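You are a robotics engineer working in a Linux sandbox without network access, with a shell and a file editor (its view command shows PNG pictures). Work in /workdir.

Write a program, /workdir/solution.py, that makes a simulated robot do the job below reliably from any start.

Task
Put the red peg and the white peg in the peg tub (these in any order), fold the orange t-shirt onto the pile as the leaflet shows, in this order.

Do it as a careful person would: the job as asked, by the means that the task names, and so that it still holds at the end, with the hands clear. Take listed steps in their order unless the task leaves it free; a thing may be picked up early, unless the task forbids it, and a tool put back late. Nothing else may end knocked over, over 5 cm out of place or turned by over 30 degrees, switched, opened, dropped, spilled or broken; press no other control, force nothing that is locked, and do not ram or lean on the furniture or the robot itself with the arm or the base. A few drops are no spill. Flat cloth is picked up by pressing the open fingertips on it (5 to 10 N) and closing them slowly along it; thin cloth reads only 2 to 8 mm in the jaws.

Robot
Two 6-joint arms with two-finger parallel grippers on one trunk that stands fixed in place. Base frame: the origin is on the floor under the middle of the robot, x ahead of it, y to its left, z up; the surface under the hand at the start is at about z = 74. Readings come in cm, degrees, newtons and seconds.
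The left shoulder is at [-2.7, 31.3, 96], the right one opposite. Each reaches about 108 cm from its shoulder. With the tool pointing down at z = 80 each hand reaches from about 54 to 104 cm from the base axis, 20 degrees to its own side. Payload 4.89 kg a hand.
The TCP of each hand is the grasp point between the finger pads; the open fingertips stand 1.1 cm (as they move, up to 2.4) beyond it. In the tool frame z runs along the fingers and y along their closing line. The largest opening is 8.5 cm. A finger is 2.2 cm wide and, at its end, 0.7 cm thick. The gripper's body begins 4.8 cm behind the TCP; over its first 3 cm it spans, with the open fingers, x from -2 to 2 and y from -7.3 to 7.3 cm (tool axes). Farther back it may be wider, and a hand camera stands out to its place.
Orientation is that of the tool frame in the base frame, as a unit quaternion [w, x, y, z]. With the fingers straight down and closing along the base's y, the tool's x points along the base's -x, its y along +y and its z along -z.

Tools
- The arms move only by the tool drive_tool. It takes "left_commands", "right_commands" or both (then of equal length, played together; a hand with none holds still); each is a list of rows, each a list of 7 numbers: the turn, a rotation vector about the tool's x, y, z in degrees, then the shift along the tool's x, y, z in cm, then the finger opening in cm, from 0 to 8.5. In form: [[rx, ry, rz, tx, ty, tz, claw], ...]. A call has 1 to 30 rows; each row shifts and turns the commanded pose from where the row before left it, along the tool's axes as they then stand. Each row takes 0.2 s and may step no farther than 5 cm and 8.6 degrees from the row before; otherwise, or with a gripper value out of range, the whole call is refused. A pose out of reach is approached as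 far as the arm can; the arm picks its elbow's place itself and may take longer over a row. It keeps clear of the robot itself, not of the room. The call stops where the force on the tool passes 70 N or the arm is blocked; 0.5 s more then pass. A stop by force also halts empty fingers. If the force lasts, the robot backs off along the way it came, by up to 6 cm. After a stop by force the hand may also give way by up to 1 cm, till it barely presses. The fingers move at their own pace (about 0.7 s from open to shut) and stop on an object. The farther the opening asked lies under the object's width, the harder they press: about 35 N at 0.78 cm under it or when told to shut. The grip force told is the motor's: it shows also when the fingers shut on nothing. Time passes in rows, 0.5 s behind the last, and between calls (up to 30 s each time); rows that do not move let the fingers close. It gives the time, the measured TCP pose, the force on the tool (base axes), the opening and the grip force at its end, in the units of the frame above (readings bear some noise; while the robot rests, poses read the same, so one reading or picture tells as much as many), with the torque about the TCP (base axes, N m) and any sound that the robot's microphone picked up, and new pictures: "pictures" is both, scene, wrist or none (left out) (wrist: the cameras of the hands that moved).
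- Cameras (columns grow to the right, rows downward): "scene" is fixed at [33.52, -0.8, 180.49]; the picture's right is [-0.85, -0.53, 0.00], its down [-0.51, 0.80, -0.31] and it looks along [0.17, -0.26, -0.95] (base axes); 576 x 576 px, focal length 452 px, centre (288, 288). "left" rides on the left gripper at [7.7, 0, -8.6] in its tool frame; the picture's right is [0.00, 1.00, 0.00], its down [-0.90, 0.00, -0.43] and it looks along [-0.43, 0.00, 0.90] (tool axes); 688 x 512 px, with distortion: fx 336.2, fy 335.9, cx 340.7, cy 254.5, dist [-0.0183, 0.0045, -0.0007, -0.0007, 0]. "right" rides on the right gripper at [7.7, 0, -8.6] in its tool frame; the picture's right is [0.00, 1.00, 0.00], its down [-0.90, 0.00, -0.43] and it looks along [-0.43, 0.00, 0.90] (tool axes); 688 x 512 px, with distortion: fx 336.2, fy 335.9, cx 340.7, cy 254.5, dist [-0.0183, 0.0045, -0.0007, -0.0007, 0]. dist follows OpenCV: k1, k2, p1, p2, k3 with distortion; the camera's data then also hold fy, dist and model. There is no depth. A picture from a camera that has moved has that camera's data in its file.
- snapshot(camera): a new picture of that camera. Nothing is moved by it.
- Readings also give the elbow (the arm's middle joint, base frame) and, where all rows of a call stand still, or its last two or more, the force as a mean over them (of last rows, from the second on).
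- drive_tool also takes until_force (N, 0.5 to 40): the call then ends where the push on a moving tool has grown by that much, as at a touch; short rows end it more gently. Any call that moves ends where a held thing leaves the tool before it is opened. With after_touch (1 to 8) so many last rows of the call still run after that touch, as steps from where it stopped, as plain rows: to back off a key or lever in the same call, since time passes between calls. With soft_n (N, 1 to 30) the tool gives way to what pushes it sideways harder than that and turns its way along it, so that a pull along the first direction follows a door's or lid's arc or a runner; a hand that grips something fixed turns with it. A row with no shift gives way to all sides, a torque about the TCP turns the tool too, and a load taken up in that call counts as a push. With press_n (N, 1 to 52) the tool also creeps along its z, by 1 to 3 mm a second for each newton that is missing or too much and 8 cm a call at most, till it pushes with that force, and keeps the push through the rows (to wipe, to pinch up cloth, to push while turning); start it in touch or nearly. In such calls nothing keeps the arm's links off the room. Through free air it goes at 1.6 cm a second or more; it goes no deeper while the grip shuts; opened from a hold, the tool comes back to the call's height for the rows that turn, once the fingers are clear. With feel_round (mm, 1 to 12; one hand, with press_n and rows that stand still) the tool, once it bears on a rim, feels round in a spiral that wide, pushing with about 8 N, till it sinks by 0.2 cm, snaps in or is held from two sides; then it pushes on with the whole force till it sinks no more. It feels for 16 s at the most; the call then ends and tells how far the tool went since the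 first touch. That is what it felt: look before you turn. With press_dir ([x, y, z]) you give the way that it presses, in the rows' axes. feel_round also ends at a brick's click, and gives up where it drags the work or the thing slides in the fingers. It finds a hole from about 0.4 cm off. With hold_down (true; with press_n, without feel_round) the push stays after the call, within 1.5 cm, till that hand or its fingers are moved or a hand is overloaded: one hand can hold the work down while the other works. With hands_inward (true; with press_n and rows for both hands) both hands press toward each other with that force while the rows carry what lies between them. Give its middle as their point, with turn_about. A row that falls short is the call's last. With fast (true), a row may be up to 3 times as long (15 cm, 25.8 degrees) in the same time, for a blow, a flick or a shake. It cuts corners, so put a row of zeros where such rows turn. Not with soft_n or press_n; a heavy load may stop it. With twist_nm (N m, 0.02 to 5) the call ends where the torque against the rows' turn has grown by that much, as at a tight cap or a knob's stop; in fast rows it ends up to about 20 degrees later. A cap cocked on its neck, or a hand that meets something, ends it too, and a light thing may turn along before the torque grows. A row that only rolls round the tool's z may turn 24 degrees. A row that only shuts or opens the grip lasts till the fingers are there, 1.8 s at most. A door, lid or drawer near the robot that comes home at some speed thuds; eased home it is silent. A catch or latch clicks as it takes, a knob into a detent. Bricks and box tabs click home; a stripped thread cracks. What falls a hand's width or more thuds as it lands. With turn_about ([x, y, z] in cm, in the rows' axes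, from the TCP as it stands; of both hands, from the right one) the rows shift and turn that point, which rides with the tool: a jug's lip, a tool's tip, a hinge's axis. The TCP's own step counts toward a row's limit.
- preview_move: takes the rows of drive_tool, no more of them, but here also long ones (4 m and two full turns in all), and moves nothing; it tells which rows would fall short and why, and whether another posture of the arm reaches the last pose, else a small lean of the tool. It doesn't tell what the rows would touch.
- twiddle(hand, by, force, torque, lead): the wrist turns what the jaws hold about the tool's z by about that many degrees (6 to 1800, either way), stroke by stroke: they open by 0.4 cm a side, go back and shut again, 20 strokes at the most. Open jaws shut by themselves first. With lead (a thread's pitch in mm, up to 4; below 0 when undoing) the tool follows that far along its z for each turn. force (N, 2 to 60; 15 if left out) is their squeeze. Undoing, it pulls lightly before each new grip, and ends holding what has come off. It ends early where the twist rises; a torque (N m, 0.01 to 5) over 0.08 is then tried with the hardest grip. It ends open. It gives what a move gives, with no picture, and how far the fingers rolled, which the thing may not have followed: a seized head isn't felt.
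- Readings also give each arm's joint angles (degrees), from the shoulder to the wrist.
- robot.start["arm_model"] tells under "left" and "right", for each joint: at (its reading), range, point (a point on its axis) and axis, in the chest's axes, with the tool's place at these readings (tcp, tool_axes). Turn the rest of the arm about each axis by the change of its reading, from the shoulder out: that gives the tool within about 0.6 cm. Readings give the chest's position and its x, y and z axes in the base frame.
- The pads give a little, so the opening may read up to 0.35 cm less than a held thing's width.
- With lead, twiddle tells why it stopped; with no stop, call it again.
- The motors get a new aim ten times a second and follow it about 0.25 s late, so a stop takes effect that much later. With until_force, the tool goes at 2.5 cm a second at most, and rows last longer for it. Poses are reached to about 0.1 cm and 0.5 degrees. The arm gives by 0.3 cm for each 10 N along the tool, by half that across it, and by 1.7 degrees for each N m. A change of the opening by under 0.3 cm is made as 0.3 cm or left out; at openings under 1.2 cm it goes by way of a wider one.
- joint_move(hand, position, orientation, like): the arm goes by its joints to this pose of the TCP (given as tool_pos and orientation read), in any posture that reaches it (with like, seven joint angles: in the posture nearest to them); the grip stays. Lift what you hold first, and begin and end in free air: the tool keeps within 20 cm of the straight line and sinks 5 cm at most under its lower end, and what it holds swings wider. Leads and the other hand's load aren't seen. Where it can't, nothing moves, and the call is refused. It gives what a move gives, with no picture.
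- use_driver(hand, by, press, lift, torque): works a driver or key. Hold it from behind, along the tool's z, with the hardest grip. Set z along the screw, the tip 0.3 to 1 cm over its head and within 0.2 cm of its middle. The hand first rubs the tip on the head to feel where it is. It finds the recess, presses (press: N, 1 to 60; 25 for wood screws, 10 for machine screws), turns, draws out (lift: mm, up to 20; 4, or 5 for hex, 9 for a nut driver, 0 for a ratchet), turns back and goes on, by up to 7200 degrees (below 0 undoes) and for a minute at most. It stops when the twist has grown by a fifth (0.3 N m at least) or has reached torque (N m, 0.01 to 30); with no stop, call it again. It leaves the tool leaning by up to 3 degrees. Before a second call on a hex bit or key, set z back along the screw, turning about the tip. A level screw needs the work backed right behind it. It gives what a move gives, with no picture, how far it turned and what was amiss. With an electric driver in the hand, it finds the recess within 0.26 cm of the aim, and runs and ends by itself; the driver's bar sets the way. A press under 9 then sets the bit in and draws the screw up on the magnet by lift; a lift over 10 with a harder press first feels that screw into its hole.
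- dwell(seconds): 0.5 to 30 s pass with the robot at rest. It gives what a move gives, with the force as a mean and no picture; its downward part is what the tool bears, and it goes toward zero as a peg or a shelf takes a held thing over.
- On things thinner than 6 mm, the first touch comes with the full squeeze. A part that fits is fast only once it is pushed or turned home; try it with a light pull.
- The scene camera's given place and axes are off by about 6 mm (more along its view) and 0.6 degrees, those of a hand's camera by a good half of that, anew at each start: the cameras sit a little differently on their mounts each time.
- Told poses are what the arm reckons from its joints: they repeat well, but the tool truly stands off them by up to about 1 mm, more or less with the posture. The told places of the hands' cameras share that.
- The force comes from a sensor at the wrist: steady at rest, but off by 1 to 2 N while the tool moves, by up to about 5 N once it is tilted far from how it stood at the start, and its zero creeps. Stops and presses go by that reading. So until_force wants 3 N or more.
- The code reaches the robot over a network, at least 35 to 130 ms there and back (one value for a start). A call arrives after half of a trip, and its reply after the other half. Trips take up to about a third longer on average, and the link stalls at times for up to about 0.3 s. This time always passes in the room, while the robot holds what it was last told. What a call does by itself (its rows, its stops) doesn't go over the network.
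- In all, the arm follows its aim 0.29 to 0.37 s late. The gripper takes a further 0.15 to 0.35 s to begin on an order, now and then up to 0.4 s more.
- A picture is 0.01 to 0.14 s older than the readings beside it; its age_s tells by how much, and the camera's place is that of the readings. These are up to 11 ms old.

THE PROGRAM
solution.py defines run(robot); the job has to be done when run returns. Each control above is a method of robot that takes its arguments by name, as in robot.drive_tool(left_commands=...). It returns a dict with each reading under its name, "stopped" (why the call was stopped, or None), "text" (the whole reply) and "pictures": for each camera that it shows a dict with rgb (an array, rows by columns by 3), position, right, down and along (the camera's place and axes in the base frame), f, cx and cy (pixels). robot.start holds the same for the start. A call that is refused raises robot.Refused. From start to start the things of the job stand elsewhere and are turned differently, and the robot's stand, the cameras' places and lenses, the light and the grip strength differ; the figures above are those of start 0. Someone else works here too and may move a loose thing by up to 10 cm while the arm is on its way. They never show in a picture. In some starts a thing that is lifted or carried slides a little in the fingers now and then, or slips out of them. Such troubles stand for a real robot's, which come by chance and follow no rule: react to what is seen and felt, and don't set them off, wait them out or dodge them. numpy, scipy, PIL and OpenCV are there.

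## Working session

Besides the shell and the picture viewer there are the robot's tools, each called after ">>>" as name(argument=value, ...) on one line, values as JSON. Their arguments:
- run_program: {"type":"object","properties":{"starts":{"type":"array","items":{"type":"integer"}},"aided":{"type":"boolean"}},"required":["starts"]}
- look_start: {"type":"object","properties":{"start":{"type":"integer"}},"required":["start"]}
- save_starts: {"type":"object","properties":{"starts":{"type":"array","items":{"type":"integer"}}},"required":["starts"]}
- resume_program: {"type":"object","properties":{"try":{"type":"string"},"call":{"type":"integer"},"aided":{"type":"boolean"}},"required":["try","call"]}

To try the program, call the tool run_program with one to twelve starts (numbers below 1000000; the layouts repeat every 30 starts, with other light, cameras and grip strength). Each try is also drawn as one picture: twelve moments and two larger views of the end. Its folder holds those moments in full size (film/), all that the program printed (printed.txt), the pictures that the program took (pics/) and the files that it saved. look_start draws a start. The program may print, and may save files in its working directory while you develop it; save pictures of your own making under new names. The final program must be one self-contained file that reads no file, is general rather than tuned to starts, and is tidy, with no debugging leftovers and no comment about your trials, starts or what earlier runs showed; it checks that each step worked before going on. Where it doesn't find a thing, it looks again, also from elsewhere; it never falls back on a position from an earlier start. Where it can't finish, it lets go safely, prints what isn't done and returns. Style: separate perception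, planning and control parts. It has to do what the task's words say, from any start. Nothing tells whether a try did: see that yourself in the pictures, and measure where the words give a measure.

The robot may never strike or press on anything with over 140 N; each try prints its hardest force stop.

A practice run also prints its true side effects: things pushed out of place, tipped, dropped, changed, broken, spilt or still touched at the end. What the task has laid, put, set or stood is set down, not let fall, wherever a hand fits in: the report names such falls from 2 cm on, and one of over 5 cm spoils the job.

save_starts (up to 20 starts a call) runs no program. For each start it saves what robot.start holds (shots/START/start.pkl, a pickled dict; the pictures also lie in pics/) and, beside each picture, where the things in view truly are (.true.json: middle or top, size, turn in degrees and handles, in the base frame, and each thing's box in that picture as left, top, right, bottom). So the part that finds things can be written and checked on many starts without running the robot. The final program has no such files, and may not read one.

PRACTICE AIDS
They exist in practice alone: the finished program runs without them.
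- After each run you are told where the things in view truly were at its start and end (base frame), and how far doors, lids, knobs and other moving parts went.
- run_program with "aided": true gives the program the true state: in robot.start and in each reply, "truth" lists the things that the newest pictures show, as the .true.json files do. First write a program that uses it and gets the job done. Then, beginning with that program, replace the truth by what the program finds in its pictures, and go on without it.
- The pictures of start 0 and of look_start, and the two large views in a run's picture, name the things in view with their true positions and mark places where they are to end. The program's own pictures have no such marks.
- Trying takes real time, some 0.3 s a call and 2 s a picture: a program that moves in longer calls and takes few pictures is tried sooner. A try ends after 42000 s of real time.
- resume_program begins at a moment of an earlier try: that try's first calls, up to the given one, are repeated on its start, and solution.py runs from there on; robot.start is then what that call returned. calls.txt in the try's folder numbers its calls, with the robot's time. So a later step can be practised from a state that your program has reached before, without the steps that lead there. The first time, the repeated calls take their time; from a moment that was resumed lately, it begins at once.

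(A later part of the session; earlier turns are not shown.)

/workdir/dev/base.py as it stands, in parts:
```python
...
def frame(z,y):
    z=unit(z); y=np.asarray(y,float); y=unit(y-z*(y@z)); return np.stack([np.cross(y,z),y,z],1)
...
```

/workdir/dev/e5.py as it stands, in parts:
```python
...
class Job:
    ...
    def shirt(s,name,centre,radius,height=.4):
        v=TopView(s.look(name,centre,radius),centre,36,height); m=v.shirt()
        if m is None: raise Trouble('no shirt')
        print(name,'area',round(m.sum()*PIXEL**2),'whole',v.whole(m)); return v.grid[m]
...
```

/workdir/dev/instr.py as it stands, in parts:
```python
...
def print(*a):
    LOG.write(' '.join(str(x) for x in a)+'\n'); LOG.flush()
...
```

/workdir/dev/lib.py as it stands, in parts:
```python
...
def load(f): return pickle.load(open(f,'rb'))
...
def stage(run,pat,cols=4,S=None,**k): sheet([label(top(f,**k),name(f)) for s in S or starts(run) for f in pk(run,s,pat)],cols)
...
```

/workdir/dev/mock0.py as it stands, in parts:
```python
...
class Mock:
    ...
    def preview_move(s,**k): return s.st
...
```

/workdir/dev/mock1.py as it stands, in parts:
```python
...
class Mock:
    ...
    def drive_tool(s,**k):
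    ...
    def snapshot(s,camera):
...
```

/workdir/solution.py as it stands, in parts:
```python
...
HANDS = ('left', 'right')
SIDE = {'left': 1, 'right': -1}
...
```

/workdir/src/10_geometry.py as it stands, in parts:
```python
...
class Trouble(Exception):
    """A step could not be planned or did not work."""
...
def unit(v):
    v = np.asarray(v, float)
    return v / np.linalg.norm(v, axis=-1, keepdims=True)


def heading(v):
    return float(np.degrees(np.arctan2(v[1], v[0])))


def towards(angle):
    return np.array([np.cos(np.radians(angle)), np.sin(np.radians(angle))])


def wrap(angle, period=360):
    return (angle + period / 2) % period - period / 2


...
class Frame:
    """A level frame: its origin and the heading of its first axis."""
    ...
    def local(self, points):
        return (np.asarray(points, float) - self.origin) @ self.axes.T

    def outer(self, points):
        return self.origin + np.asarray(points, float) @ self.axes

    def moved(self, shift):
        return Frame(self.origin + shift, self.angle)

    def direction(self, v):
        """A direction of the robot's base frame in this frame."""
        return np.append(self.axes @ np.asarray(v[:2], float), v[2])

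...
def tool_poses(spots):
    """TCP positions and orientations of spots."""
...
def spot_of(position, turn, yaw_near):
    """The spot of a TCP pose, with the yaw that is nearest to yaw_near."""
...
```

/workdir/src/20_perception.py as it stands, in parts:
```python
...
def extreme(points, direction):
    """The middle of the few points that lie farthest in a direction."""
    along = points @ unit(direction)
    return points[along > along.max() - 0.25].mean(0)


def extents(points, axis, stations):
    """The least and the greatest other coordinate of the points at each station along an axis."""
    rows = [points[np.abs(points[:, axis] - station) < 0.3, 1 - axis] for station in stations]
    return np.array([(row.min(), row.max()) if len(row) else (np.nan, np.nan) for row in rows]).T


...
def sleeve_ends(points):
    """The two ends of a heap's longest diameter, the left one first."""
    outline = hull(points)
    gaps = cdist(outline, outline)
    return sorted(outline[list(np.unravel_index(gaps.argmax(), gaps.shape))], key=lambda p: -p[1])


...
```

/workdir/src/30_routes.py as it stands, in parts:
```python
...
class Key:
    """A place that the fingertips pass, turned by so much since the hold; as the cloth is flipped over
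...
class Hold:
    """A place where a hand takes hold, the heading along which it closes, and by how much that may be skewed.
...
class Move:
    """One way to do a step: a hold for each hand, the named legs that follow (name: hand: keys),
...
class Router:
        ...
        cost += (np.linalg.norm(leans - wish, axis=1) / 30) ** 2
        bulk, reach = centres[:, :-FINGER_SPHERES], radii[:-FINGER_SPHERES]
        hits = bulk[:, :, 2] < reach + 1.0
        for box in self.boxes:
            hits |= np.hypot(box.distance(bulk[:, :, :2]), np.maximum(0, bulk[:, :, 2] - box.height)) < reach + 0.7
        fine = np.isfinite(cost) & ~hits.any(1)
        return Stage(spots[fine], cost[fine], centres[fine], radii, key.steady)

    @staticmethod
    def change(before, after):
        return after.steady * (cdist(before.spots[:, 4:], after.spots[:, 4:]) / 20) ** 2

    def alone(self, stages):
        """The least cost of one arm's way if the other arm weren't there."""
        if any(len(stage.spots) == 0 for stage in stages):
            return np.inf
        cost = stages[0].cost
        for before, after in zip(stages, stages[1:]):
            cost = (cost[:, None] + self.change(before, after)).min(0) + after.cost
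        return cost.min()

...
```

View /tmp/s1.png

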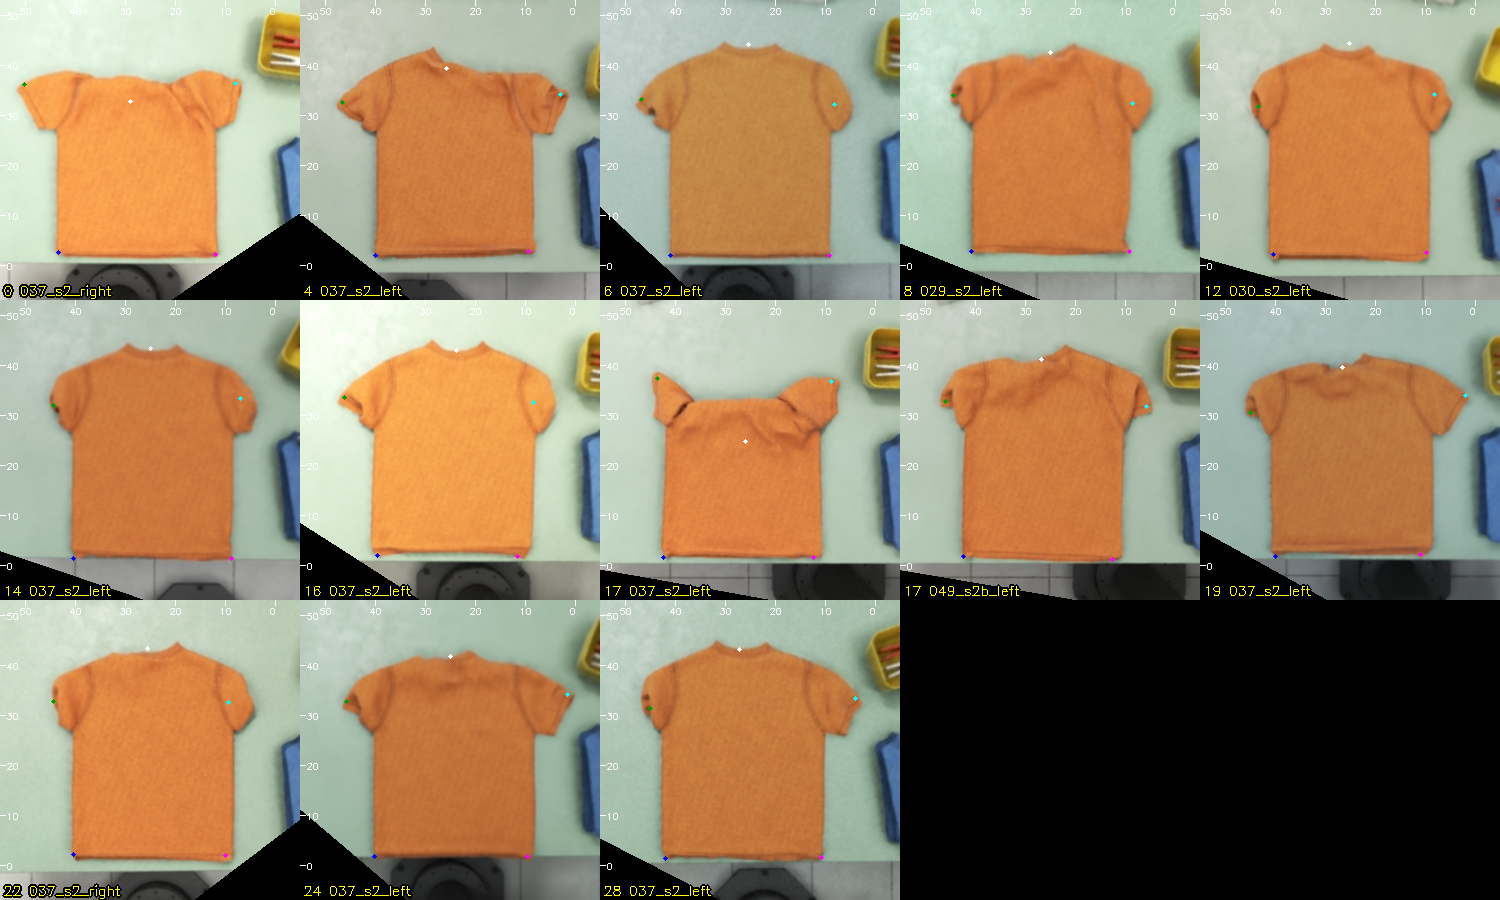

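View /tmp/s.png

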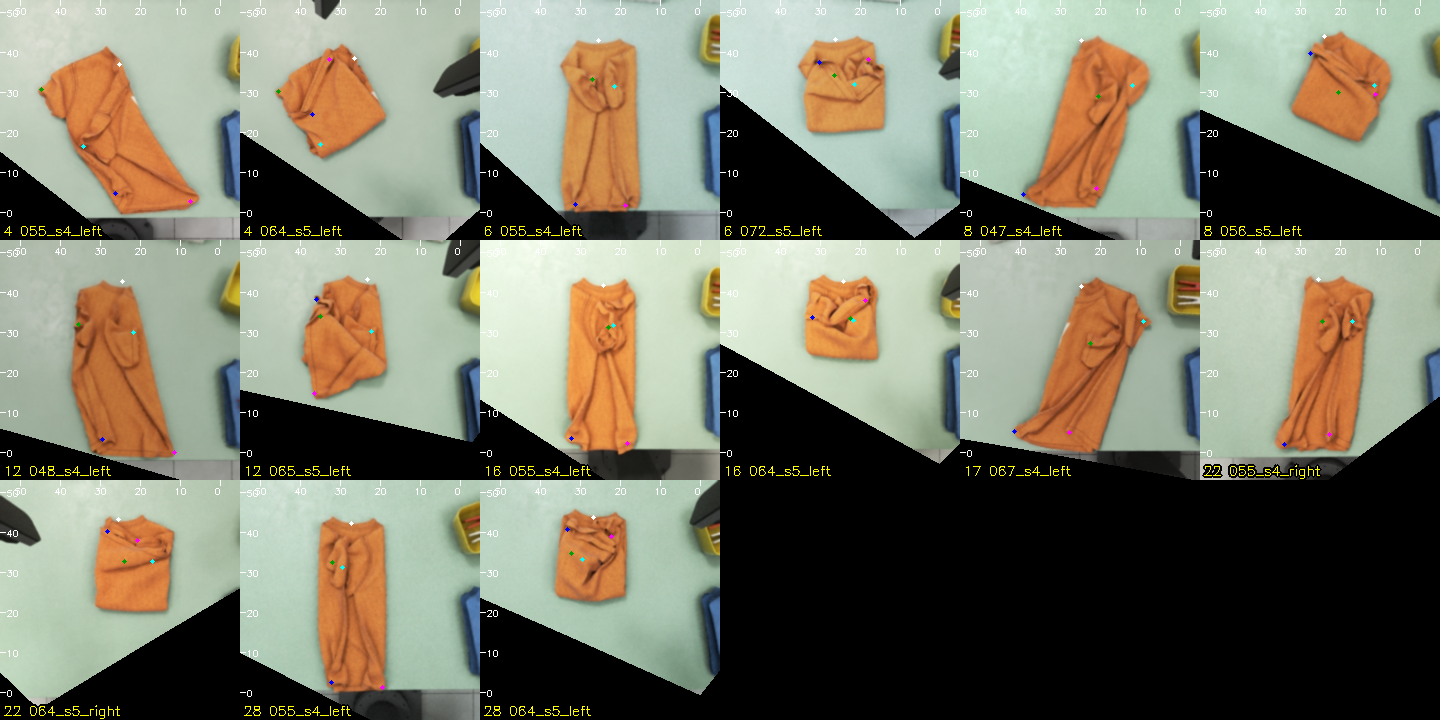

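```bash
cd /workdir; grep -h -o "STOP.*" runs/00[3-9]*/log.txt runs/00[3-9]*/printed.txt 2>/dev/null | sed 's/ [lr]:\[.*//; s/row [0-9]*/row N/' | cut -c1-200 | sort | uniq -c | sort -rn | head -20; grep -H "moved" runs/00[89]*/log.txt | grep -v "0.0, -\?0.0, -\?0.0" | head -20; grep -h -i "short\|reach" runs/007_start5/*.txt | cut -c1-400 | head -8; ls runs/007_start5
```

```text
      8 STOP stopped in row N (left hand): the force on the tool changed by as much as was asked; the commanded pose now lies on the row's line, as far along as the tool got
      5 STOP stopped in row N (right hand): the force on the tool changed by as much as was asked; the commanded pose now lies on the row's line, as far along as the tool got
      3 STOP stopped in row N (left hand): the arm was blocked (arm near the other arm); the commanded pose is now the measured one
      1 STOP stopped in row N (right hand): the held thing left the tool; the commanded pose is now the measured one
      1 STOP stopped in row N (right hand): the force on the tool passed its limit at 70 N (the readings are from after the stop); the commanded pose is now the measured one
calls.txt
film
film.png
log.txt
pics
prev.pkl
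printed.txt
solution.py
```

```bash
cd /workdir; cat > /tmp/a.py <<'E'
from lib import *
L=load('/workdir/dev/layouts.pkl')
for k,l in L.items():
    F=Frame(l['u']*l['a0']+l['v']*l['b0'],l['th']); T=l['T']
    g=lambda p:np.round(F.local(np.array(p[:2],float))).astype(int).tolist()
    print(k,l['th'],'L',g([6,42]),'R',g([6,-42]),'pile',g(T['pile']['centre']),round(T['pile']['yaw']+90-l['th']),'heap',g(T['orange t-shirt']['centre']),'sl',[g(c) for c in T['orange t-shirt']['own_corners'][2:]],'tub',g(T['peg tub']['centre']) if 'peg tub' in T else None)
E
dev/py /tmp/a.py; cat dev/e6.py | head -60; cat dev/ortho.py; cat shots/0/pics/000_scene.true.json | head -c 2500
```

```text
0 0.5 L [-19, 83] R [-20, -1] pile [15, -10] 4 heap [12, 32] sl [[7, 42], [17, 24]] tub [42, -3]
1 -44.75 L [-56, -14] R [3, -74] pile [14, -10] 0 heap [17, 30] sl [[10, 39], [23, 23]] tub [42, -6]
2 -44.5 L [-62, -25] R [-3, -85] pile [15, -10] 6 heap [11, 17] sl [[6, 27], [16, 10]] tub [41, -8]
3 -45.0 L [-61, -14] R [-1, -73] pile [16, -10] 8 heap [20, 30] sl [[14, 39], [26, 22]] tub [41, -4]
4 -0.25 L [-27, 64] R [-26, -20] pile [15, -10] 4 heap [12, 23] sl [[7, 32], [17, 15]] tub [38, -9]
5 0.0 L [-44, 56] R [-44, -28] pile [16, -10] 5 heap [18, 26] sl [[14, 36], [22, 18]] tub None
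6 -0.25 L [-20, 64] R [-20, -20] pile [16, -10] 1 heap [16, 28] sl [[12, 38], [20, 19]] tub [42, -6]
7 -45.25 L [-61, -11] R [-1, -70] pile [14, -10] 1 heap [16, 24] sl [[8, 31], [24, 19]] tub [40, -14]
8 0.25 L [-41, 51] R [-41, -33] pile [15, -10] 4 heap [15, 23] sl [[9, 32], [22, 17]] tub [40, -10]
9 -45.75 L [-57, -16] R [3, -75] pile [14, -10] 1 heap [18, 28] sl [[10, 36], [26, 22]] tub [37, -11]
10 0.25 L [-54, 50] R [-54, -34] pile [14, -10] 3 heap [14, 29] sl [[10, 39], [19, 21]] tub None
11 -45.25 L [-56, -16] R [4, -75] pile [15, -10] 3 heap [17, 21] sl [[14, 32], [21, 12]] tub [40, -8]
12 -0.5 L [-46, 45] R [-46, -39] pile [13, -10] 6 heap [12, 31] sl [[6, 41], [18, 24]] tub [39, -7]
13 0.5 L [-50, 69] R [-50, -15] pile [14, -10] 4 heap [15, 27] sl [[11, 37], [19, 18]] tub None
14 0.0 L [-34, 44] R [-34, -40] pile [16, -10] 6 heap [17, 21] sl [[16, 32], [19, 12]] tub [42, -7]
15 0.0 L [-51, 47] R [-51, -37] pile [14, -10] 9 heap [17, 25] sl [[12, 34], [23, 17]] tub None
16 0.5 L [-19, 52] R [-20, -32] pile [15, -10] 0 heap [17, 34] sl [[15, 45], [21, 25]] tub [38, -7]
17 0.25 L [-20, 34] R [-20, -50] pile [14, -10] 3 heap [16, 30] sl [[15, 41], [17, 21]] tub [39, -4]
18 -45.5 L [-61, -21] R [-1, -80] pile [16, -10] -6 heap [19, 26] sl [[11, 34], [27, 21]] tub [38, -9]
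19 0.25 L [-20, 48] R [-20, -36] pile [15, -10] 0 heap [16, 21] sl [[12, 31], [20, 13]] tub [39, -8]
20 0.25 L [-20, 97] R [-21, 13] pile [14, -10] 8 heap [13, 21] sl [[11, 32], [15, 12]] tub [41, -13]
21 0.75 L [-49, 55] R [-51, -29] pile [14, -10] 0 heap [14, 27] sl [[8, 36], [21, 20]] tub None
22 -0.5 L [-26, 73] R [-25, -11] pile [15, -10] 4 heap [14, 28] sl [[9, 38], [19, 20]] tub None
23 -44.75 L [-51, -9] R [9, -68] pile [16, -10] -1 heap [15, 37] sl [[9, 47], [21, 30]] tub [40, -3]
24 -0.25 L [-18, 60] R [-18, -24] pile [17, -10] 3 heap [17, 24] sl [[11, 33], [24, 17]] tub [41, -7]
25 -44.75 L [-65, -15] R [-6, -74] pile [16, -10] 2 heap [18, 36] sl [[12, 46], [24, 29]] tub [41, -6]
26 -0.25 L [-50, 60] R [-50, -24] pile [14, -10] 1 heap [17, 29] sl [[9, 37], [25, 24]] tub [36, -5]
27 -0.5 L [-45, 54] R [-44, -30] pile [16, -10] -2 heap [18, 24] sl [[14, 34], [22, 15]] tub [39, -8]
28 -0.75 L [-30, 54] R [-29, -30] pile [16, -10] 9 heap [14, 25] sl [[9, 36], [18, 17]] tub [41, -5]
29 -44.75 L [-57, -8] R [2, -68] pile [15, -10] 4 heap [15, 33] sl [[12, 44], [19, 25]] tub [41, -9]
def run(robot):
    H=Hands(robot); P=Planner(H.frame); rng=np.random.default_rng(int(abs(robot.start['left_tool_pos'][0])*100)); out=[]
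    for h in HANDS:
        o=HANDS[1-HANDS.index(h)]; s=SIDE[h]
        H.follow({h:[np.array([56,s*25,25,0,0,0.])],o:[P.arms[o].rest(60)]})
        for i in range(190):
            tip=np.array([rng.uniform(8,42),s*rng.uniform(-15,62),rng.choice([1,1,10,25,44])]); br=P.arms[h].bearing(tip)
            sp=np.array([*tip,br+rng.uniform(-120,120),*(rng.uniform(0,45)*towards(rng.uniform(0,360)))])
            pre=sp.copy(); pre[:2]=P.arms[h].base[:2]+55*towards(np.clip(br*s,-60,30)*s); pre[2]=max(pre[2],12)
            try: r=robot.preview_move(**{h+'_commands':H.rows(h,[pre,sp],[3,3])})
            except robot.Refused as e: continue
            out.append((h,sp,r['text']))
    pickle.dump(out,open('prev.pkl','wb'))
import cv2,numpy as np,json,pickle
def project(p,P):
    d=P-np.array(p['position'])
    x=d@np.array(p['right']);y=d@np.array(p['down']);z=d@np.array(p['along'])
    x=x/z;y=y/z
    if 'dist' in p:
        k1,k2,p1,p2,k3=p['dist'];r=x*x+y*y;g=1+k1*r+k2*r*r+k3*r**3
        x,y=x*g+2*p1*x*y+p2*(r+2*x*x),y*g+p1*(r+2*y*y)+2*p2*x*y
    return np.stack([x*p['f']+p['cx'],y*p.get('fy',p['f'])+p['cy']],-1)
def ortho(p,x0,x1,y0,y1,res,z=74):
    xs=np.arange(x1,x0,-res);ys=np.arange(y1,y0,-res)
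    X,Y=np.meshgrid(xs,ys,indexing='ij')
    uv=project(p,np.stack([X,Y,np.full_like(X,z)],-1)).astype(np.float32)
    return cv2.remap(p['rgb'],uv[...,0],uv[...,1],cv2.INTER_LINEAR)
{"time_s": 0.0, "things": [{"name": "red peg", "centre": [37.1, -48.9, 79.0], "size": [8.4, 2.1, 1.6], "yaw": -74.0, "tilt": 0, "foot_top_z": [78.2, 79.8], "box": [374, 238, 388, 273]}, {"name": "peg tub", "top": [67.7, -43.5, 74.4], "size": [12.2, 9.2], "yaw": -98.0}, {"name": "white peg", "centre": [43.8, -51.5, 79.0], "size": [8.4, 2.1, 1.6], "yaw": -94.0, "tilt": 0, "foot_top_z": [78.2, 79.8], "box": [350, 219, 374, 250]}, {"name": "orange t-shirt", "centre": [37.2, -8.6, 77.2], "corners": [[47.1, -14.0, 74.4], [32.8, 3.3, 74.8], [27.4, -3.8, 74.2], [43.9, -18.8, 74.3]], "top_z": 85.1, "own_corners": [[45.1, -8.5, 74.1], [37.8, -9.0, 74.1], [32.6, 1.4, 74.1], [42.4, -16.5, 74.1]], "lies_open": 0.2, "neck": [28.9, -6.0, 74.5], "box": [274, 348, 329, 460]}, {"name": "folded blue t-shirt", "centre": [40.2, -50.7, 77.1], "size": [18.9, 22.9, 2.1], "yaw": -85.0, "tilt": 0, "foot_top_z": [76.1, 78.2], "box": [324, 204, 424, 292]}, {"name": "folded blue t-shirt", "centre": [41.4, -49.9, 75.0], "size": [18.9, 22.9, 2.1], "yaw": -87.0, "tilt": 0, "foot_top_z": [73.8, 76.2], "box": [320, 217, 397, 296]}, {"name": "peg tub", "centre": [67.7, -43.5, 76.5], "size": [14.0, 11.0, 5.0], "yaw": -98.0, "tilt": 0, "foot_top_z": [74.0, 79.0], "box": [232, 184, 295, 246]}]}
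```

```bash
cd /workdir; grep -l "held thing left" runs/00*/log.txt runs/00*/printed.txt; grep -h -B6 -A3 "held thing left" runs/00*/log.txt runs/00*/printed.txt | grep -v "truth" | cut -c1-260 | head -20; grep -H "moved" runs/00[89]*/log.txt | awk '{print $2,$3,$4,$5,$6}' | sort | uniq -c | sort -rn | head; python3 - <<'E'
import pickle,collections,re
o=pickle.load(open('runs/007_start5/prev.pkl','rb'))
c=collections.Counter(re.sub(r'[0-9.]+','N',t) for _,_,t in o)
for t,n in c.most_common(8): print(n,t[:500])
E
grep -h -B3 "70 N" runs/00*/log.txt runs/00*/printed.txt | grep -v truth | cut -c1-300; grep -l "70 N" runs/00*/log.txt runs/00*/printed.txt
```

```text
runs/009_start12/log.txt
  t=17.8 real=70 n=11   l:[-6.8, 78.5, 37.9, 40.7, 0.2, 0.1] w=8.51 F=[-0.1, -0.1, -0.1] r:[9.9, -8.3, 11.5, 106.4, -2.4, 7.6] w=4.24 F=[0.3, -0.2, 0.1]
moved [0.0, 0.0, 0.0]
  t=19.1 real=77 n=2   r:[10.1, -8.3, 4.6, 106.4, -2.4, 7.6] w=4.24 F=[0.5, -0.3, 0.1]
  t=21.8 real=93 n=3   r:[10.1, -8.3, 4.6, 106.4, -2.4, 7.6] w=1.79 F=[0.6, -0.3, -0.1]
  t=23.6 real=104 n=11  STOP stopped in row 5 (right hand): the held thing left the tool; the commanded pose is now the measured one r:[19.6, -8.1, 12.4, 95.4, -0.7, 7.8] w=1.12 F=[-0.4, -0.5, 0.2]
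PEG TROUBLE a move was stopped: stopped in row 5 (right hand): the held thing left the tool; the commanded pose is now the measured one
  t=25.2 real=109 n=2   r:[19.6, -8.1, 12.4, 95.4, -0.7, 7.9] w=4.0 F=[-0.3, -0.2, 0.3]
  t=26.6 real=114 n=3   r:[19.6, -8.1, 22.4, 95.4, -0.6, 7.8] w=4.0 F=[0.4, -0.9, -0.5]
  t=31.4 real=131 n=18   l:[16.8, 29.9, 37.8, -13.1, -9.6, 2.3] w=8.51 F=[-0.2, 0.5, -0.4] r:[-5.4, -72.4, 38.1, -39.6, -0.4, -0.2] w=4.0 F=[0.3, -0.1, 0.1]
     22 [0.0, 0.0, 0.0]  
     20 moved [0.0, 0.0, 0.0] 
238 every row is in reach
42 right hand would fall short: row N (row N: the arm would meet the robot's body; short by N cm and N degrees; no clear posture reaches the last pose from here)
21 left hand would fall short: row N (row N: the arm would meet the robot's body; short by N cm and N degrees; no clear posture reaches the last pose from here)
11 left hand would fall short: row N (row N: the arm would meet the robot's body; short by N cm and N degrees; no clear posture reaches the last pose from here; it does with the tool turned by [-N, N, N] degrees about the base axes)
7 left hand would fall short: row N (row N: the arm would meet the robot's body; short by N cm and N degrees; another posture of the arm reaches the last pose)
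6 left hand would fall short: row N (row N: the arm would meet the robot's body; short by N cm and N degrees; no clear posture reaches the last pose from here; it does with the tool turned by [-N, N, -N] degrees about the base axes)
6 right hand would fall short: row N (row N: the arm would meet the robot's body; short by N cm and N degrees; no clear posture reaches the last pose from here; it does with the tool turned by [-N, -N, -N] degrees about the base axes)
6 right hand would fall short: row N (row N: the arm would meet the robot's body; short by N cm and N degrees; no clear posture reaches the last pose from here; it does with the tool turned by [-N, N, N] degrees about the base axes)
  t=16.5 real=66 n=11   l:[-1.0, 84.5, 37.9, 40.2, 0.0, 0.0] w=8.51 F=[-0.3, -0.1, 0.0] r:[11.4, -8.1, 11.5, 104.9, -0.3, 0.2] w=4.2 F=[-0.3, 0.0, 0.3]
moved [0.0, 0.0, 0.0]
  t=17.9 real=76 n=2  STOP stopped in row 2 (right hand): the force on the tool passed its limit at 70 N (the readings are from after the stop); the commanded pose is now the measured one r:[11.4, -8.2, 5.5, 104.7, -0.6, -0.2] w=4.2 F=[-0.6, 0.8, 2.4]
PEG TROUBLE a move was stopped: stopped in row 2 (right hand): the force on the tool passed its limit at 70 N (the readings are from after the stop); the commanded pose is now the measured one
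runs/009_start8/log.txt
```

```bash
cd /workdir; python3 - <<'E'
import re
p='src/30_routes.py'; s=open(p).read()
s=s.replace('''    @staticmethod
    def change(before, after):
        return after.steady * (cdist(before.spots[:, 4:], after.spots[:, 4:]) / 20) ** 2
''','''    @staticmethod
    def change(before, after):
        leans = (Frame(0, stage.spots[0, 3]).local(stage.spots[:, 4:]) for stage in (before, after))
        return after.steady * (cdist(*leans) / 20) ** 2
''')
open(p,'w').write(s)
E
cat > src/35_moves.py <<'E'


# ---------------------------------------------------------------- planning: the moves of the job
# Each function yields the ways to do one step. A hold on cloth leaves the point under its inner finger
# between the fingertips, so that is the point which a fold takes to its mirror image.

PEG_OPENING, PEG_CARRY = 4.2, 7.5
SLEEVE_SPAN, HEM_SPAN = 41.0, 28.0
SWING = [(-14, 44), (0, 44), (0, 44), (0, 44), (0, 31), (-5, 20), (-11, 13)]
LEAST_FLAP = 2.5


def peg_moves(peg, floor, tub, slot):
    """Takes a peg to one side of the tub (slot: 1 or -1) and lowers it."""
    hold = Hold(peg.origin, floor + 0.25, peg.angle + 90, PEG_OPENING, slack=0, hover=7)
    place = tub.frame.outer([0, 1.5 * slot])
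    for hand, skew, tilt in product(HANDS, (0, 25, -25), (0, 14)):
        turn = wrap(tub.frame.angle + skew - peg.angle, 180)
        keys = [Key(point, height, by, wish=(tilt, 0), mode='level', steady=steady) for point, height, by, steady in
                ((peg.origin, PEG_CARRY, 0, 25), (place, PEG_CARRY, turn, 25), (place, 1.2, turn, 30))]
        yield Move({hand: hold}, {'carry': {hand: keys[:2]}, 'lower': {hand: keys[2:]}}, Frame(place, 0),
                   (abs(skew) + tilt) / 4)


def abreast(line, span, path, turn, **how):
    """Keys for both hands, a span apart across a frame's first axis; path: places along it, with heights."""
    return {hand: [Key(line.outer([along, SIDE[hand] * span / 2]), height, turn, **how) for along, height in path]
            for hand in HANDS}


def inner_point(hold):
    return hold.point - hold.opening / 2 * towards(hold.closing)


def sleeve_holds(points):
    ends = sleeve_ends(points)
    across = heading(ends[0] - ends[1])
    grips = [end + 2.7 * unit(points[np.linalg.norm(points - end, axis=1) < 4].mean(0) - end) for end in ends]
    return {hand: Hold(grip, 1.0, across + 90, 4.0, slack=90, hover=13) for hand, grip in zip(HANDS, grips)}, across


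def sleeve_moves(points, middle):
    """Lifts the heap by the sleeves that stick out of it, spreads them and lays it with the hem nearest."""
    holds, across = sleeve_holds(points)
    turn = wrap(90 - across)
    for end, aside in ((24, 0), (20, 0), (20, 2), (17, 2)):
        line = Frame(np.array([end, middle - aside]), 0)
        lift = abreast(line, 34, [(-14, 38)], turn)
        for hand, hold in holds.items():
            lift[hand].insert(0, Key(hold.point + 2 * SIDE[hand] * towards(across), 14))
        lay = abreast(line, SLEEVE_SPAN, [(-20, 36), (-18.5, 29), (-4.5, 14)], turn)
        for hand, keys in abreast(line, SLEEVE_SPAN - 2 * aside, [(0, 1.5)], turn).items():
            lay[hand] += keys
        spread = abreast(line, SLEEVE_SPAN + 4, [(-14, 38)], turn, steady=30)
        yield Move(holds, {'lift': lift, 'spread': spread, 'lay': lay}, line.moved([-16, 0]), 24 - end + 2 * aside)


def fetch_moves(points, middle):
    """Drags the heap by one sleeve to where both hands reach it well."""
    holds, _ = sleeve_holds(points)
    goal = np.array([13, middle - 3])
    for hand in HANDS:
        hold = holds['right']
        keys = [Key(hold.point, 5), Key(hold.point + goal - points.mean(0), 5),
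                Key(hold.point + goal - points.mean(0), 1.5)]
        yield Move({hand: hold}, {'lay': {hand: keys}}, Frame(goal, 0))


def hem_moves(points, middle, hem):
    """Lifts the shirt by the corners of its hem, swings it out and draws it back flat, with the hem at a = hem."""
    corners = [extreme(points, (-1, 0.7 * SIDE[hand])) for hand in HANDS]
    edge = Frame(0, heading(corners[0] - corners[1]) - 90)
    holds = {hand: Hold(corner + edge.outer([0.9, -1.4 * SIDE[hand]]), 0.7, edge.angle + 180, 2.2)
             for hand, corner in zip(HANDS, corners)}
    line, turn = Frame(np.array([0, middle]), 0), -wrap(edge.angle)
    for far in (28, 24, 21, 18):
        lift = abreast(line, HEM_SPAN, [(far - 16, 44)], turn)
        for hand, hold in holds.items():
            lift[hand].insert(0, Key(hold.point + edge.outer([5, 0]), 14))
        legs = {'lift': lift, 'back': abreast(line, HEM_SPAN, [(far - 28, 44)], turn),
                'swing': abreast(line.moved([far, 0]), HEM_SPAN, SWING, turn, steady=60),
                'lay': abreast(line, HEM_SPAN, [((far - 11 + hem) / 2, 6), (hem + 1, 1.2)], turn)}
        yield Move(holds, legs, line.moved([hem, 0]), 28 - far)


def flap_keys(hold, crease, high, end, loss, pull=0.0):
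    """Keys that take a hold over a crease, given as a frame on it that heads the way of the fold.
    With a pull, the cloth is first dragged so far the other way, and the crease with it."""
    start = crease.local(inner_point(hold)) - [pull, 0]
    goal = np.array([-start[0] - 2 * pull - loss, start[1]])
    turn = -2 * wrap(hold.closing - crease.angle, 180) * V.get('mirror', 1)
    turn = 0.0 if abs(turn) > 170 else turn
    lean = -V.get('lean', 25) * towards(crease.angle)
    keys = []
    if pull:
        keys += [Key(crease.outer(start + [pull + 1.5, 0]), 5, steady=2), Key(crease.outer(start + [2.4, 0]), 7.5, steady=2)]
    for angle in np.radians([50, 90, 130, 180][bool(pull):]):
        part = (1 - np.cos(angle)) / 2
        keys.append(Key(crease.outer(start + part * (goal - start)), 0.8 + part * (end - 0.8) + high * np.sin(angle),
                        part * turn, part, -lean * np.cos(angle), steady=2))
    return keys


def overhangs(shirt, side, half_width):
    """Lists of places on the shirt's edge from which its flap can be folded: at the hem and at the sleeve.
    In each, the best place is first."""
    points = shirt.points
    tip = extreme(points[points[:, 0] > 12], (0, side))
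    stations = np.array([2.2, tip[0] - 3, tip[0] - 6])
    hem, *lower = np.column_stack([stations, extents(points, 0, stations)[int(side > 0)]])
    places = [[place for place in group if side * place[1] > half_width + LEAST_FLAP] for group in ([hem], [tip, *lower])]
    return [group for group in places if group]


def side_moves(shirt, side, half_width, pulls):
    """Folds one side and its sleeve in, with both hands or else with one."""
    groups = overhangs(shirt, side, half_width)
    crease = Frame(shirt.frame.outer([0, side * half_width]), shirt.frame.angle - 90 * side)
    choices = [(places, 0) for places in product(*map(enumerate, groups))]
    if len(groups) > 1 and not any(pulls):
        choices += [(((0, groups[0][0]),), 40)]
    for (places, penalty), pull, order in product(choices, pulls, (HANDS, HANDS[::-1])):
        holds, keys = {}, {}
        for hand, (_, place) in zip(order, places):
            holds[hand] = Hold(shirt.frame.outer(place - [0, 0.8 * side]), 0.7, crease.angle + 180, 3.4, tilt=5)
            high = max(2.5, 0.62 * (abs(place[1]) - 2.5 - half_width))
            keys[hand] = flap_keys(holds[hand], crease, high, 1.6 + 0.4 * (place[0] > 12), 0.4, pull)
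        yield Move(holds, {'lay': keys}, shirt.frame.moved(-pull * towards(crease.angle)),
                   penalty + pull + 12 * sum(rank for rank, _ in places))


def corner_hold(shirt, side, kind, height, opening):
    inset, closing = {'d': ((0.45 * opening - 0.2,) * 2, 180 - 45 * side), 'a': ((2.5 - opening / 2, 2.0), 180),
                      'e': ((2.2, 2.5 - opening / 2), 90 * side), 'b': ((1.0, 2.0), 90 * side)}[kind]
    return Hold(shirt.frame.outer(shirt.corner(side) + np.multiply(inset, [1, -side])), height,
                shirt.frame.angle + closing, opening, slack=30, tilt=5 * (kind != 'b'))


def hem_up_moves(shirt, length):
    """Folds the hem up to the collar, so that the packet is so long."""
    holds = {hand: corner_hold(shirt, SIDE[hand], V.get('up', 'd'), 1.0, 3.4) for hand in HANDS}
    crease = Frame(shirt.frame.outer([shirt.length - length, 0]), shirt.frame.angle)
    for pull in V.get('pulls', (0, 6, 12, 17)):
        keys = {hand: flap_keys(hold, crease, V.get('arc', 9), 2.6, 1.0, pull) for hand, hold in holds.items()}
        yield Move(holds, {'lay': keys}, crease.moved(-pull * towards(crease.angle)), pull)


def spin_moves(packet, middle):
    """Turns the packet round on the table under the open fingertips, till its collar is nearest."""
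    centre = packet.frame.outer([packet.length / 2, 0])
    goal = np.array([packet.length / 2 + 3, max(middle - 9, min(centre[1], middle))])
    for hand, turn, closing in product(HANDS, (180, -180), (0, 90)):
        turn -= wrap(packet.frame.angle)
        hold = Hold(centre, 3.0, packet.frame.angle + closing, 8.5, slack=30)
        keys = [Key(goal, 3.0, turn * part, mode='level', steady=10) for part in (0.25, 0.5, 0.75, 1)]
        yield Move({hand: hold}, {'spin': {hand: keys}}, Frame(goal + [packet.length / 2, 0], 180))


def stack_moves(packet, pile):
    """Lifts the packet by its fold and lays it on the pile collar first, which turns it over."""
    kind = V.get('tr', 'd')
    holds = {hand: corner_hold(packet, -SIDE[hand], kind, 1.4, 3.8) for hand in HANDS}
    start = packet.frame.local([inner_point(holds[hand]) for hand in HANDS])
    inset, span = start[:, 0].mean(), start[1, 1] - start[0, 1]
    hanging = packet.length - inset
    twist = wrap(pile.frame.angle - packet.frame.angle - 180)
    turns = (twist, twist - 360 * np.sign(twist)) if abs(twist) > 120 else (twist,)
    top = packet.frame.outer([inset + 7, 0])
    for turn, far in product(turns, (15, 12, 9.5)):
        path = [(far, hanging + 8.5), (far - 1.5 * (far > 10), hanging + 2.5), (min(4, far - 7), hanging - 3),
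                (-4, 10), (inset - packet.length / 2, pile.height + 2.2)]
        legs = {'lift': {}, 'lay': {}}
        for hand, hold in holds.items():
            mirror = -2 * wrap(hold.closing - packet.frame.angle, 180) * (kind == 'd') * V.get('trmirror', 1)
            out = SIDE[hand] * span / 2
            rise = [Key(packet.frame.outer([inset + 2, -out]), 10, mirror / 4, 0.25),
                    Key(packet.frame.outer([inset + 7, -out]), hanging + 7, mirror / 2, 0.5)]
            count = int(abs(turn) / 18)
            for part in np.arange(1, count + 1) / max(count, 1):
                line = Frame(top + 0.6 * part ** 2 * (pile.frame.outer([far, 0]) - top), packet.frame.angle + part * turn)
                rise.append(Key(line.outer([0, -out]), hanging + 9, mirror / 2 + part * turn, 0.5))
            legs['lift'][hand] = rise
            legs['lay'][hand] = [Key(pile.frame.outer([along, out]), height, turn + mirror * flip, flip,
                                     70 * (flip - 0.5) * towards(pile.frame.angle))
                                 for (along, height), flip in zip(path, (0.5, 0.6, 0.8, 1, 1))]
        yield Move(holds, legs, pile.frame.moved(-packet.length / 2 * towards(pile.frame.angle)), 2 * (15 - far),
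                   (-int(np.sign(turn)),) if abs(turn) > 120 else (1, -1))
E
cat > src/40_control.py <<'E'


# ---------------------------------------------------------------- control: the hands

class Hands:
    """Drives the arms through spots and takes pictures, in the work frame."""

    def __init__(self, robot):
        self.robot = robot
        self.reading = robot.start
        self.frame = Frame(np.zeros(2), 0.0)
        self.yaw = dict.fromkeys(HANDS, 0.0)
        self.opening = {hand: min(8.5, robot.start[hand + '_width']) for hand in HANDS}

    def set_frame(self, frame):
        self.yaw = {hand: yaw + self.frame.angle - frame.angle for hand, yaw in self.yaw.items()}
        self.frame = frame

    def pose(self, hand):
        w, x, y, z = self.reading[hand + '_orientation']
        turn = Rotation.from_euler('z', -self.frame.angle, degrees=True) * Rotation.from_quat([x, y, z, w])
        return self.frame.place(self.reading[hand + '_tool_pos']), turn.as_matrix()

    def spots(self, hands=HANDS):
        return {hand: spot_of(*self.pose(hand), self.yaw[hand]) for hand in hands}

    def width(self, hand):
        return self.reading[hand + '_width']

    def steps(self, tracks, step, turn):
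        """The tracks cut into steps that fit a row, the same number for each hand."""
        last, cut = self.spots(tracks), {hand: [] for hand in tracks}
        for goals in zip(*tracks.values()):
            for count in range(1, 200):
                lines = [np.linspace(last[hand], goal, count + 1) for hand, goal in zip(tracks, goals)]
                if all(np.linalg.norm(np.diff(p, axis=0), axis=1).max() <= step
                       and Rotation.from_matrix(t[:-1].transpose(0, 2, 1) @ t[1:]).magnitude().max() <= np.radians(turn)
                       for p, t in map(tool_poses, lines)):
                    break
            for hand, line in zip(tracks, lines):
                cut[hand] += list(line[1:])
                last[hand] = line[-1]
        return cut

    def rows(self, hand, spots, opening):
        position, turn = self.pose(hand)
        rows = []
        for p, t in zip(*tool_poses(np.array(spots))):
            spin = Rotation.from_matrix(turn.T @ t).as_rotvec(degrees=True)
            rows.append([*map(float, spin), *map(float, turn.T @ (p - position)), float(opening)])
            position, turn = p, t
        return rows

    def can_follow(self, legs):
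        """Whether the robot's own preview finds the legs in reach."""
        tracks = {hand: [spot] for hand, spot in self.spots().items()}
        for leg in legs.values():
            count = len(next(iter(leg.values())))
            for hand, track in tracks.items():
                track += list(leg[hand]) if hand in leg else track[-1:] * count
        chosen = np.unique(np.linspace(len(tracks['left']) - 1, 1, 30).round().astype(int))
        rows = {hand + '_commands': self.rows(hand, np.array(track)[chosen], self.opening[hand])
                for hand, track in tracks.items()}
        try:
            text = self.robot.preview_move(**rows)['text']
        except self.robot.Refused:
            return True
        shortfalls = re.findall(r'short by ([\d.]+) cm and ([\d.]+) degrees', text)
        return all(float(cm) < 0.8 and float(degrees) < 4 for cm, degrees in shortfalls)

    def drive(self, rows, **how):
        try:
            self.reading = self.robot.drive_tool(**{hand + '_commands': rows[hand] for hand in rows}, **how)
        except self.robot.Refused as refusal:
            raise Trouble(f'a move was refused: {refusal}') from None
        for hand in rows:
            self.opening[hand] = rows[hand][-1][6]
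        return self.reading['stopped']

    def follow(self, tracks, opening=None, step=4.9, rest=0, **how):
        """Goes through the spots. Tells whether it ended on a touch that was asked for."""
        cut = self.steps(tracks, *((14.9, 25.5) if how.get('fast') else (step, 8.5)))
        rows = {}
        for hand, spots in cut.items():
            spots += spots[-1:] * rest
            rows[hand] = self.rows(hand, spots, (opening or {}).get(hand, self.opening[hand]))
        count = len(next(iter(rows.values())))
        for first in range(0, count, 30):
            stopped = self.drive({hand: rows[hand][first:first + 30] for hand in rows}, **how)
            for hand, spots in cut.items():
                near = spots[(first + min(count, first + 30)) // 2 if stopped else min(count, first + 30) - 1]
                self.yaw[hand] = spot_of(*self.pose(hand), near[3])[3]
            if stopped and 'until_force' in how and 'as much as was asked' in stopped:
                return True
            if stopped:
                raise Trouble(f'a move was stopped: {stopped}')
        for hand, spot in self.spots(cut).items():
            if np.linalg.norm((spot - cut[hand][-1])[:2 if 'press_n' in how else 3]) > 2.0:
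                raise Trouble(f'the {hand} hand fell short')
        return False

    def grip(self, openings, **how):
        """Rows that only move the fingers; openings: hand: one opening for each row."""
        if self.drive({hand: [[0.0] * 6 + [float(w)] for w in openings[hand]] for hand in openings}, **how):
            raise Trouble(f'the grip was stopped: {self.reading["stopped"]}')

    def pinch(self, hands):
        """Presses the open fingertips on the cloth and closes them along it. Tells whether each hand has some."""
        self.grip({hand: [self.opening[hand]] * 2 + [self.opening[hand] / 2, 0, 0] for hand in hands}, press_n=7)
        return all(self.width(hand) > 0.08 for hand in hands)

    def let_go(self, hands, opening, rise):
        self.grip({hand: [opening] * 2 for hand in hands})
        self.follow({hand: [spot + [0, 0, rise, 0, 0, 0]] for hand, spot in self.spots(hands).items()})

    def retrace(self, legs):
        """Goes back to where the legs begin, from the spot of theirs that is nearest."""
        tracks = {hand: np.concatenate([leg[hand] for leg in legs]) for hand in legs[0]}
        off = sum(np.linalg.norm(tracks[hand][:, :3] - spot[:3], axis=1) for hand, spot in self.spots(tracks).items())
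        self.follow({hand: track[max(0, off.argmin() - 1)::-1] for hand, track in tracks.items()}, step=3.5)

    def picture(self, camera):
        """A new picture, with its camera's place and axes in the work frame."""
        picture = dict(self.robot.snapshot(camera=camera)['pictures'][camera])
        picture.update({axis: self.frame.direction(picture[axis]) for axis in ('right', 'down', 'along')},
                       position=self.frame.place(picture['position']), on_hand=camera in HANDS)
        return picture
E
```

```text
(no output)
```

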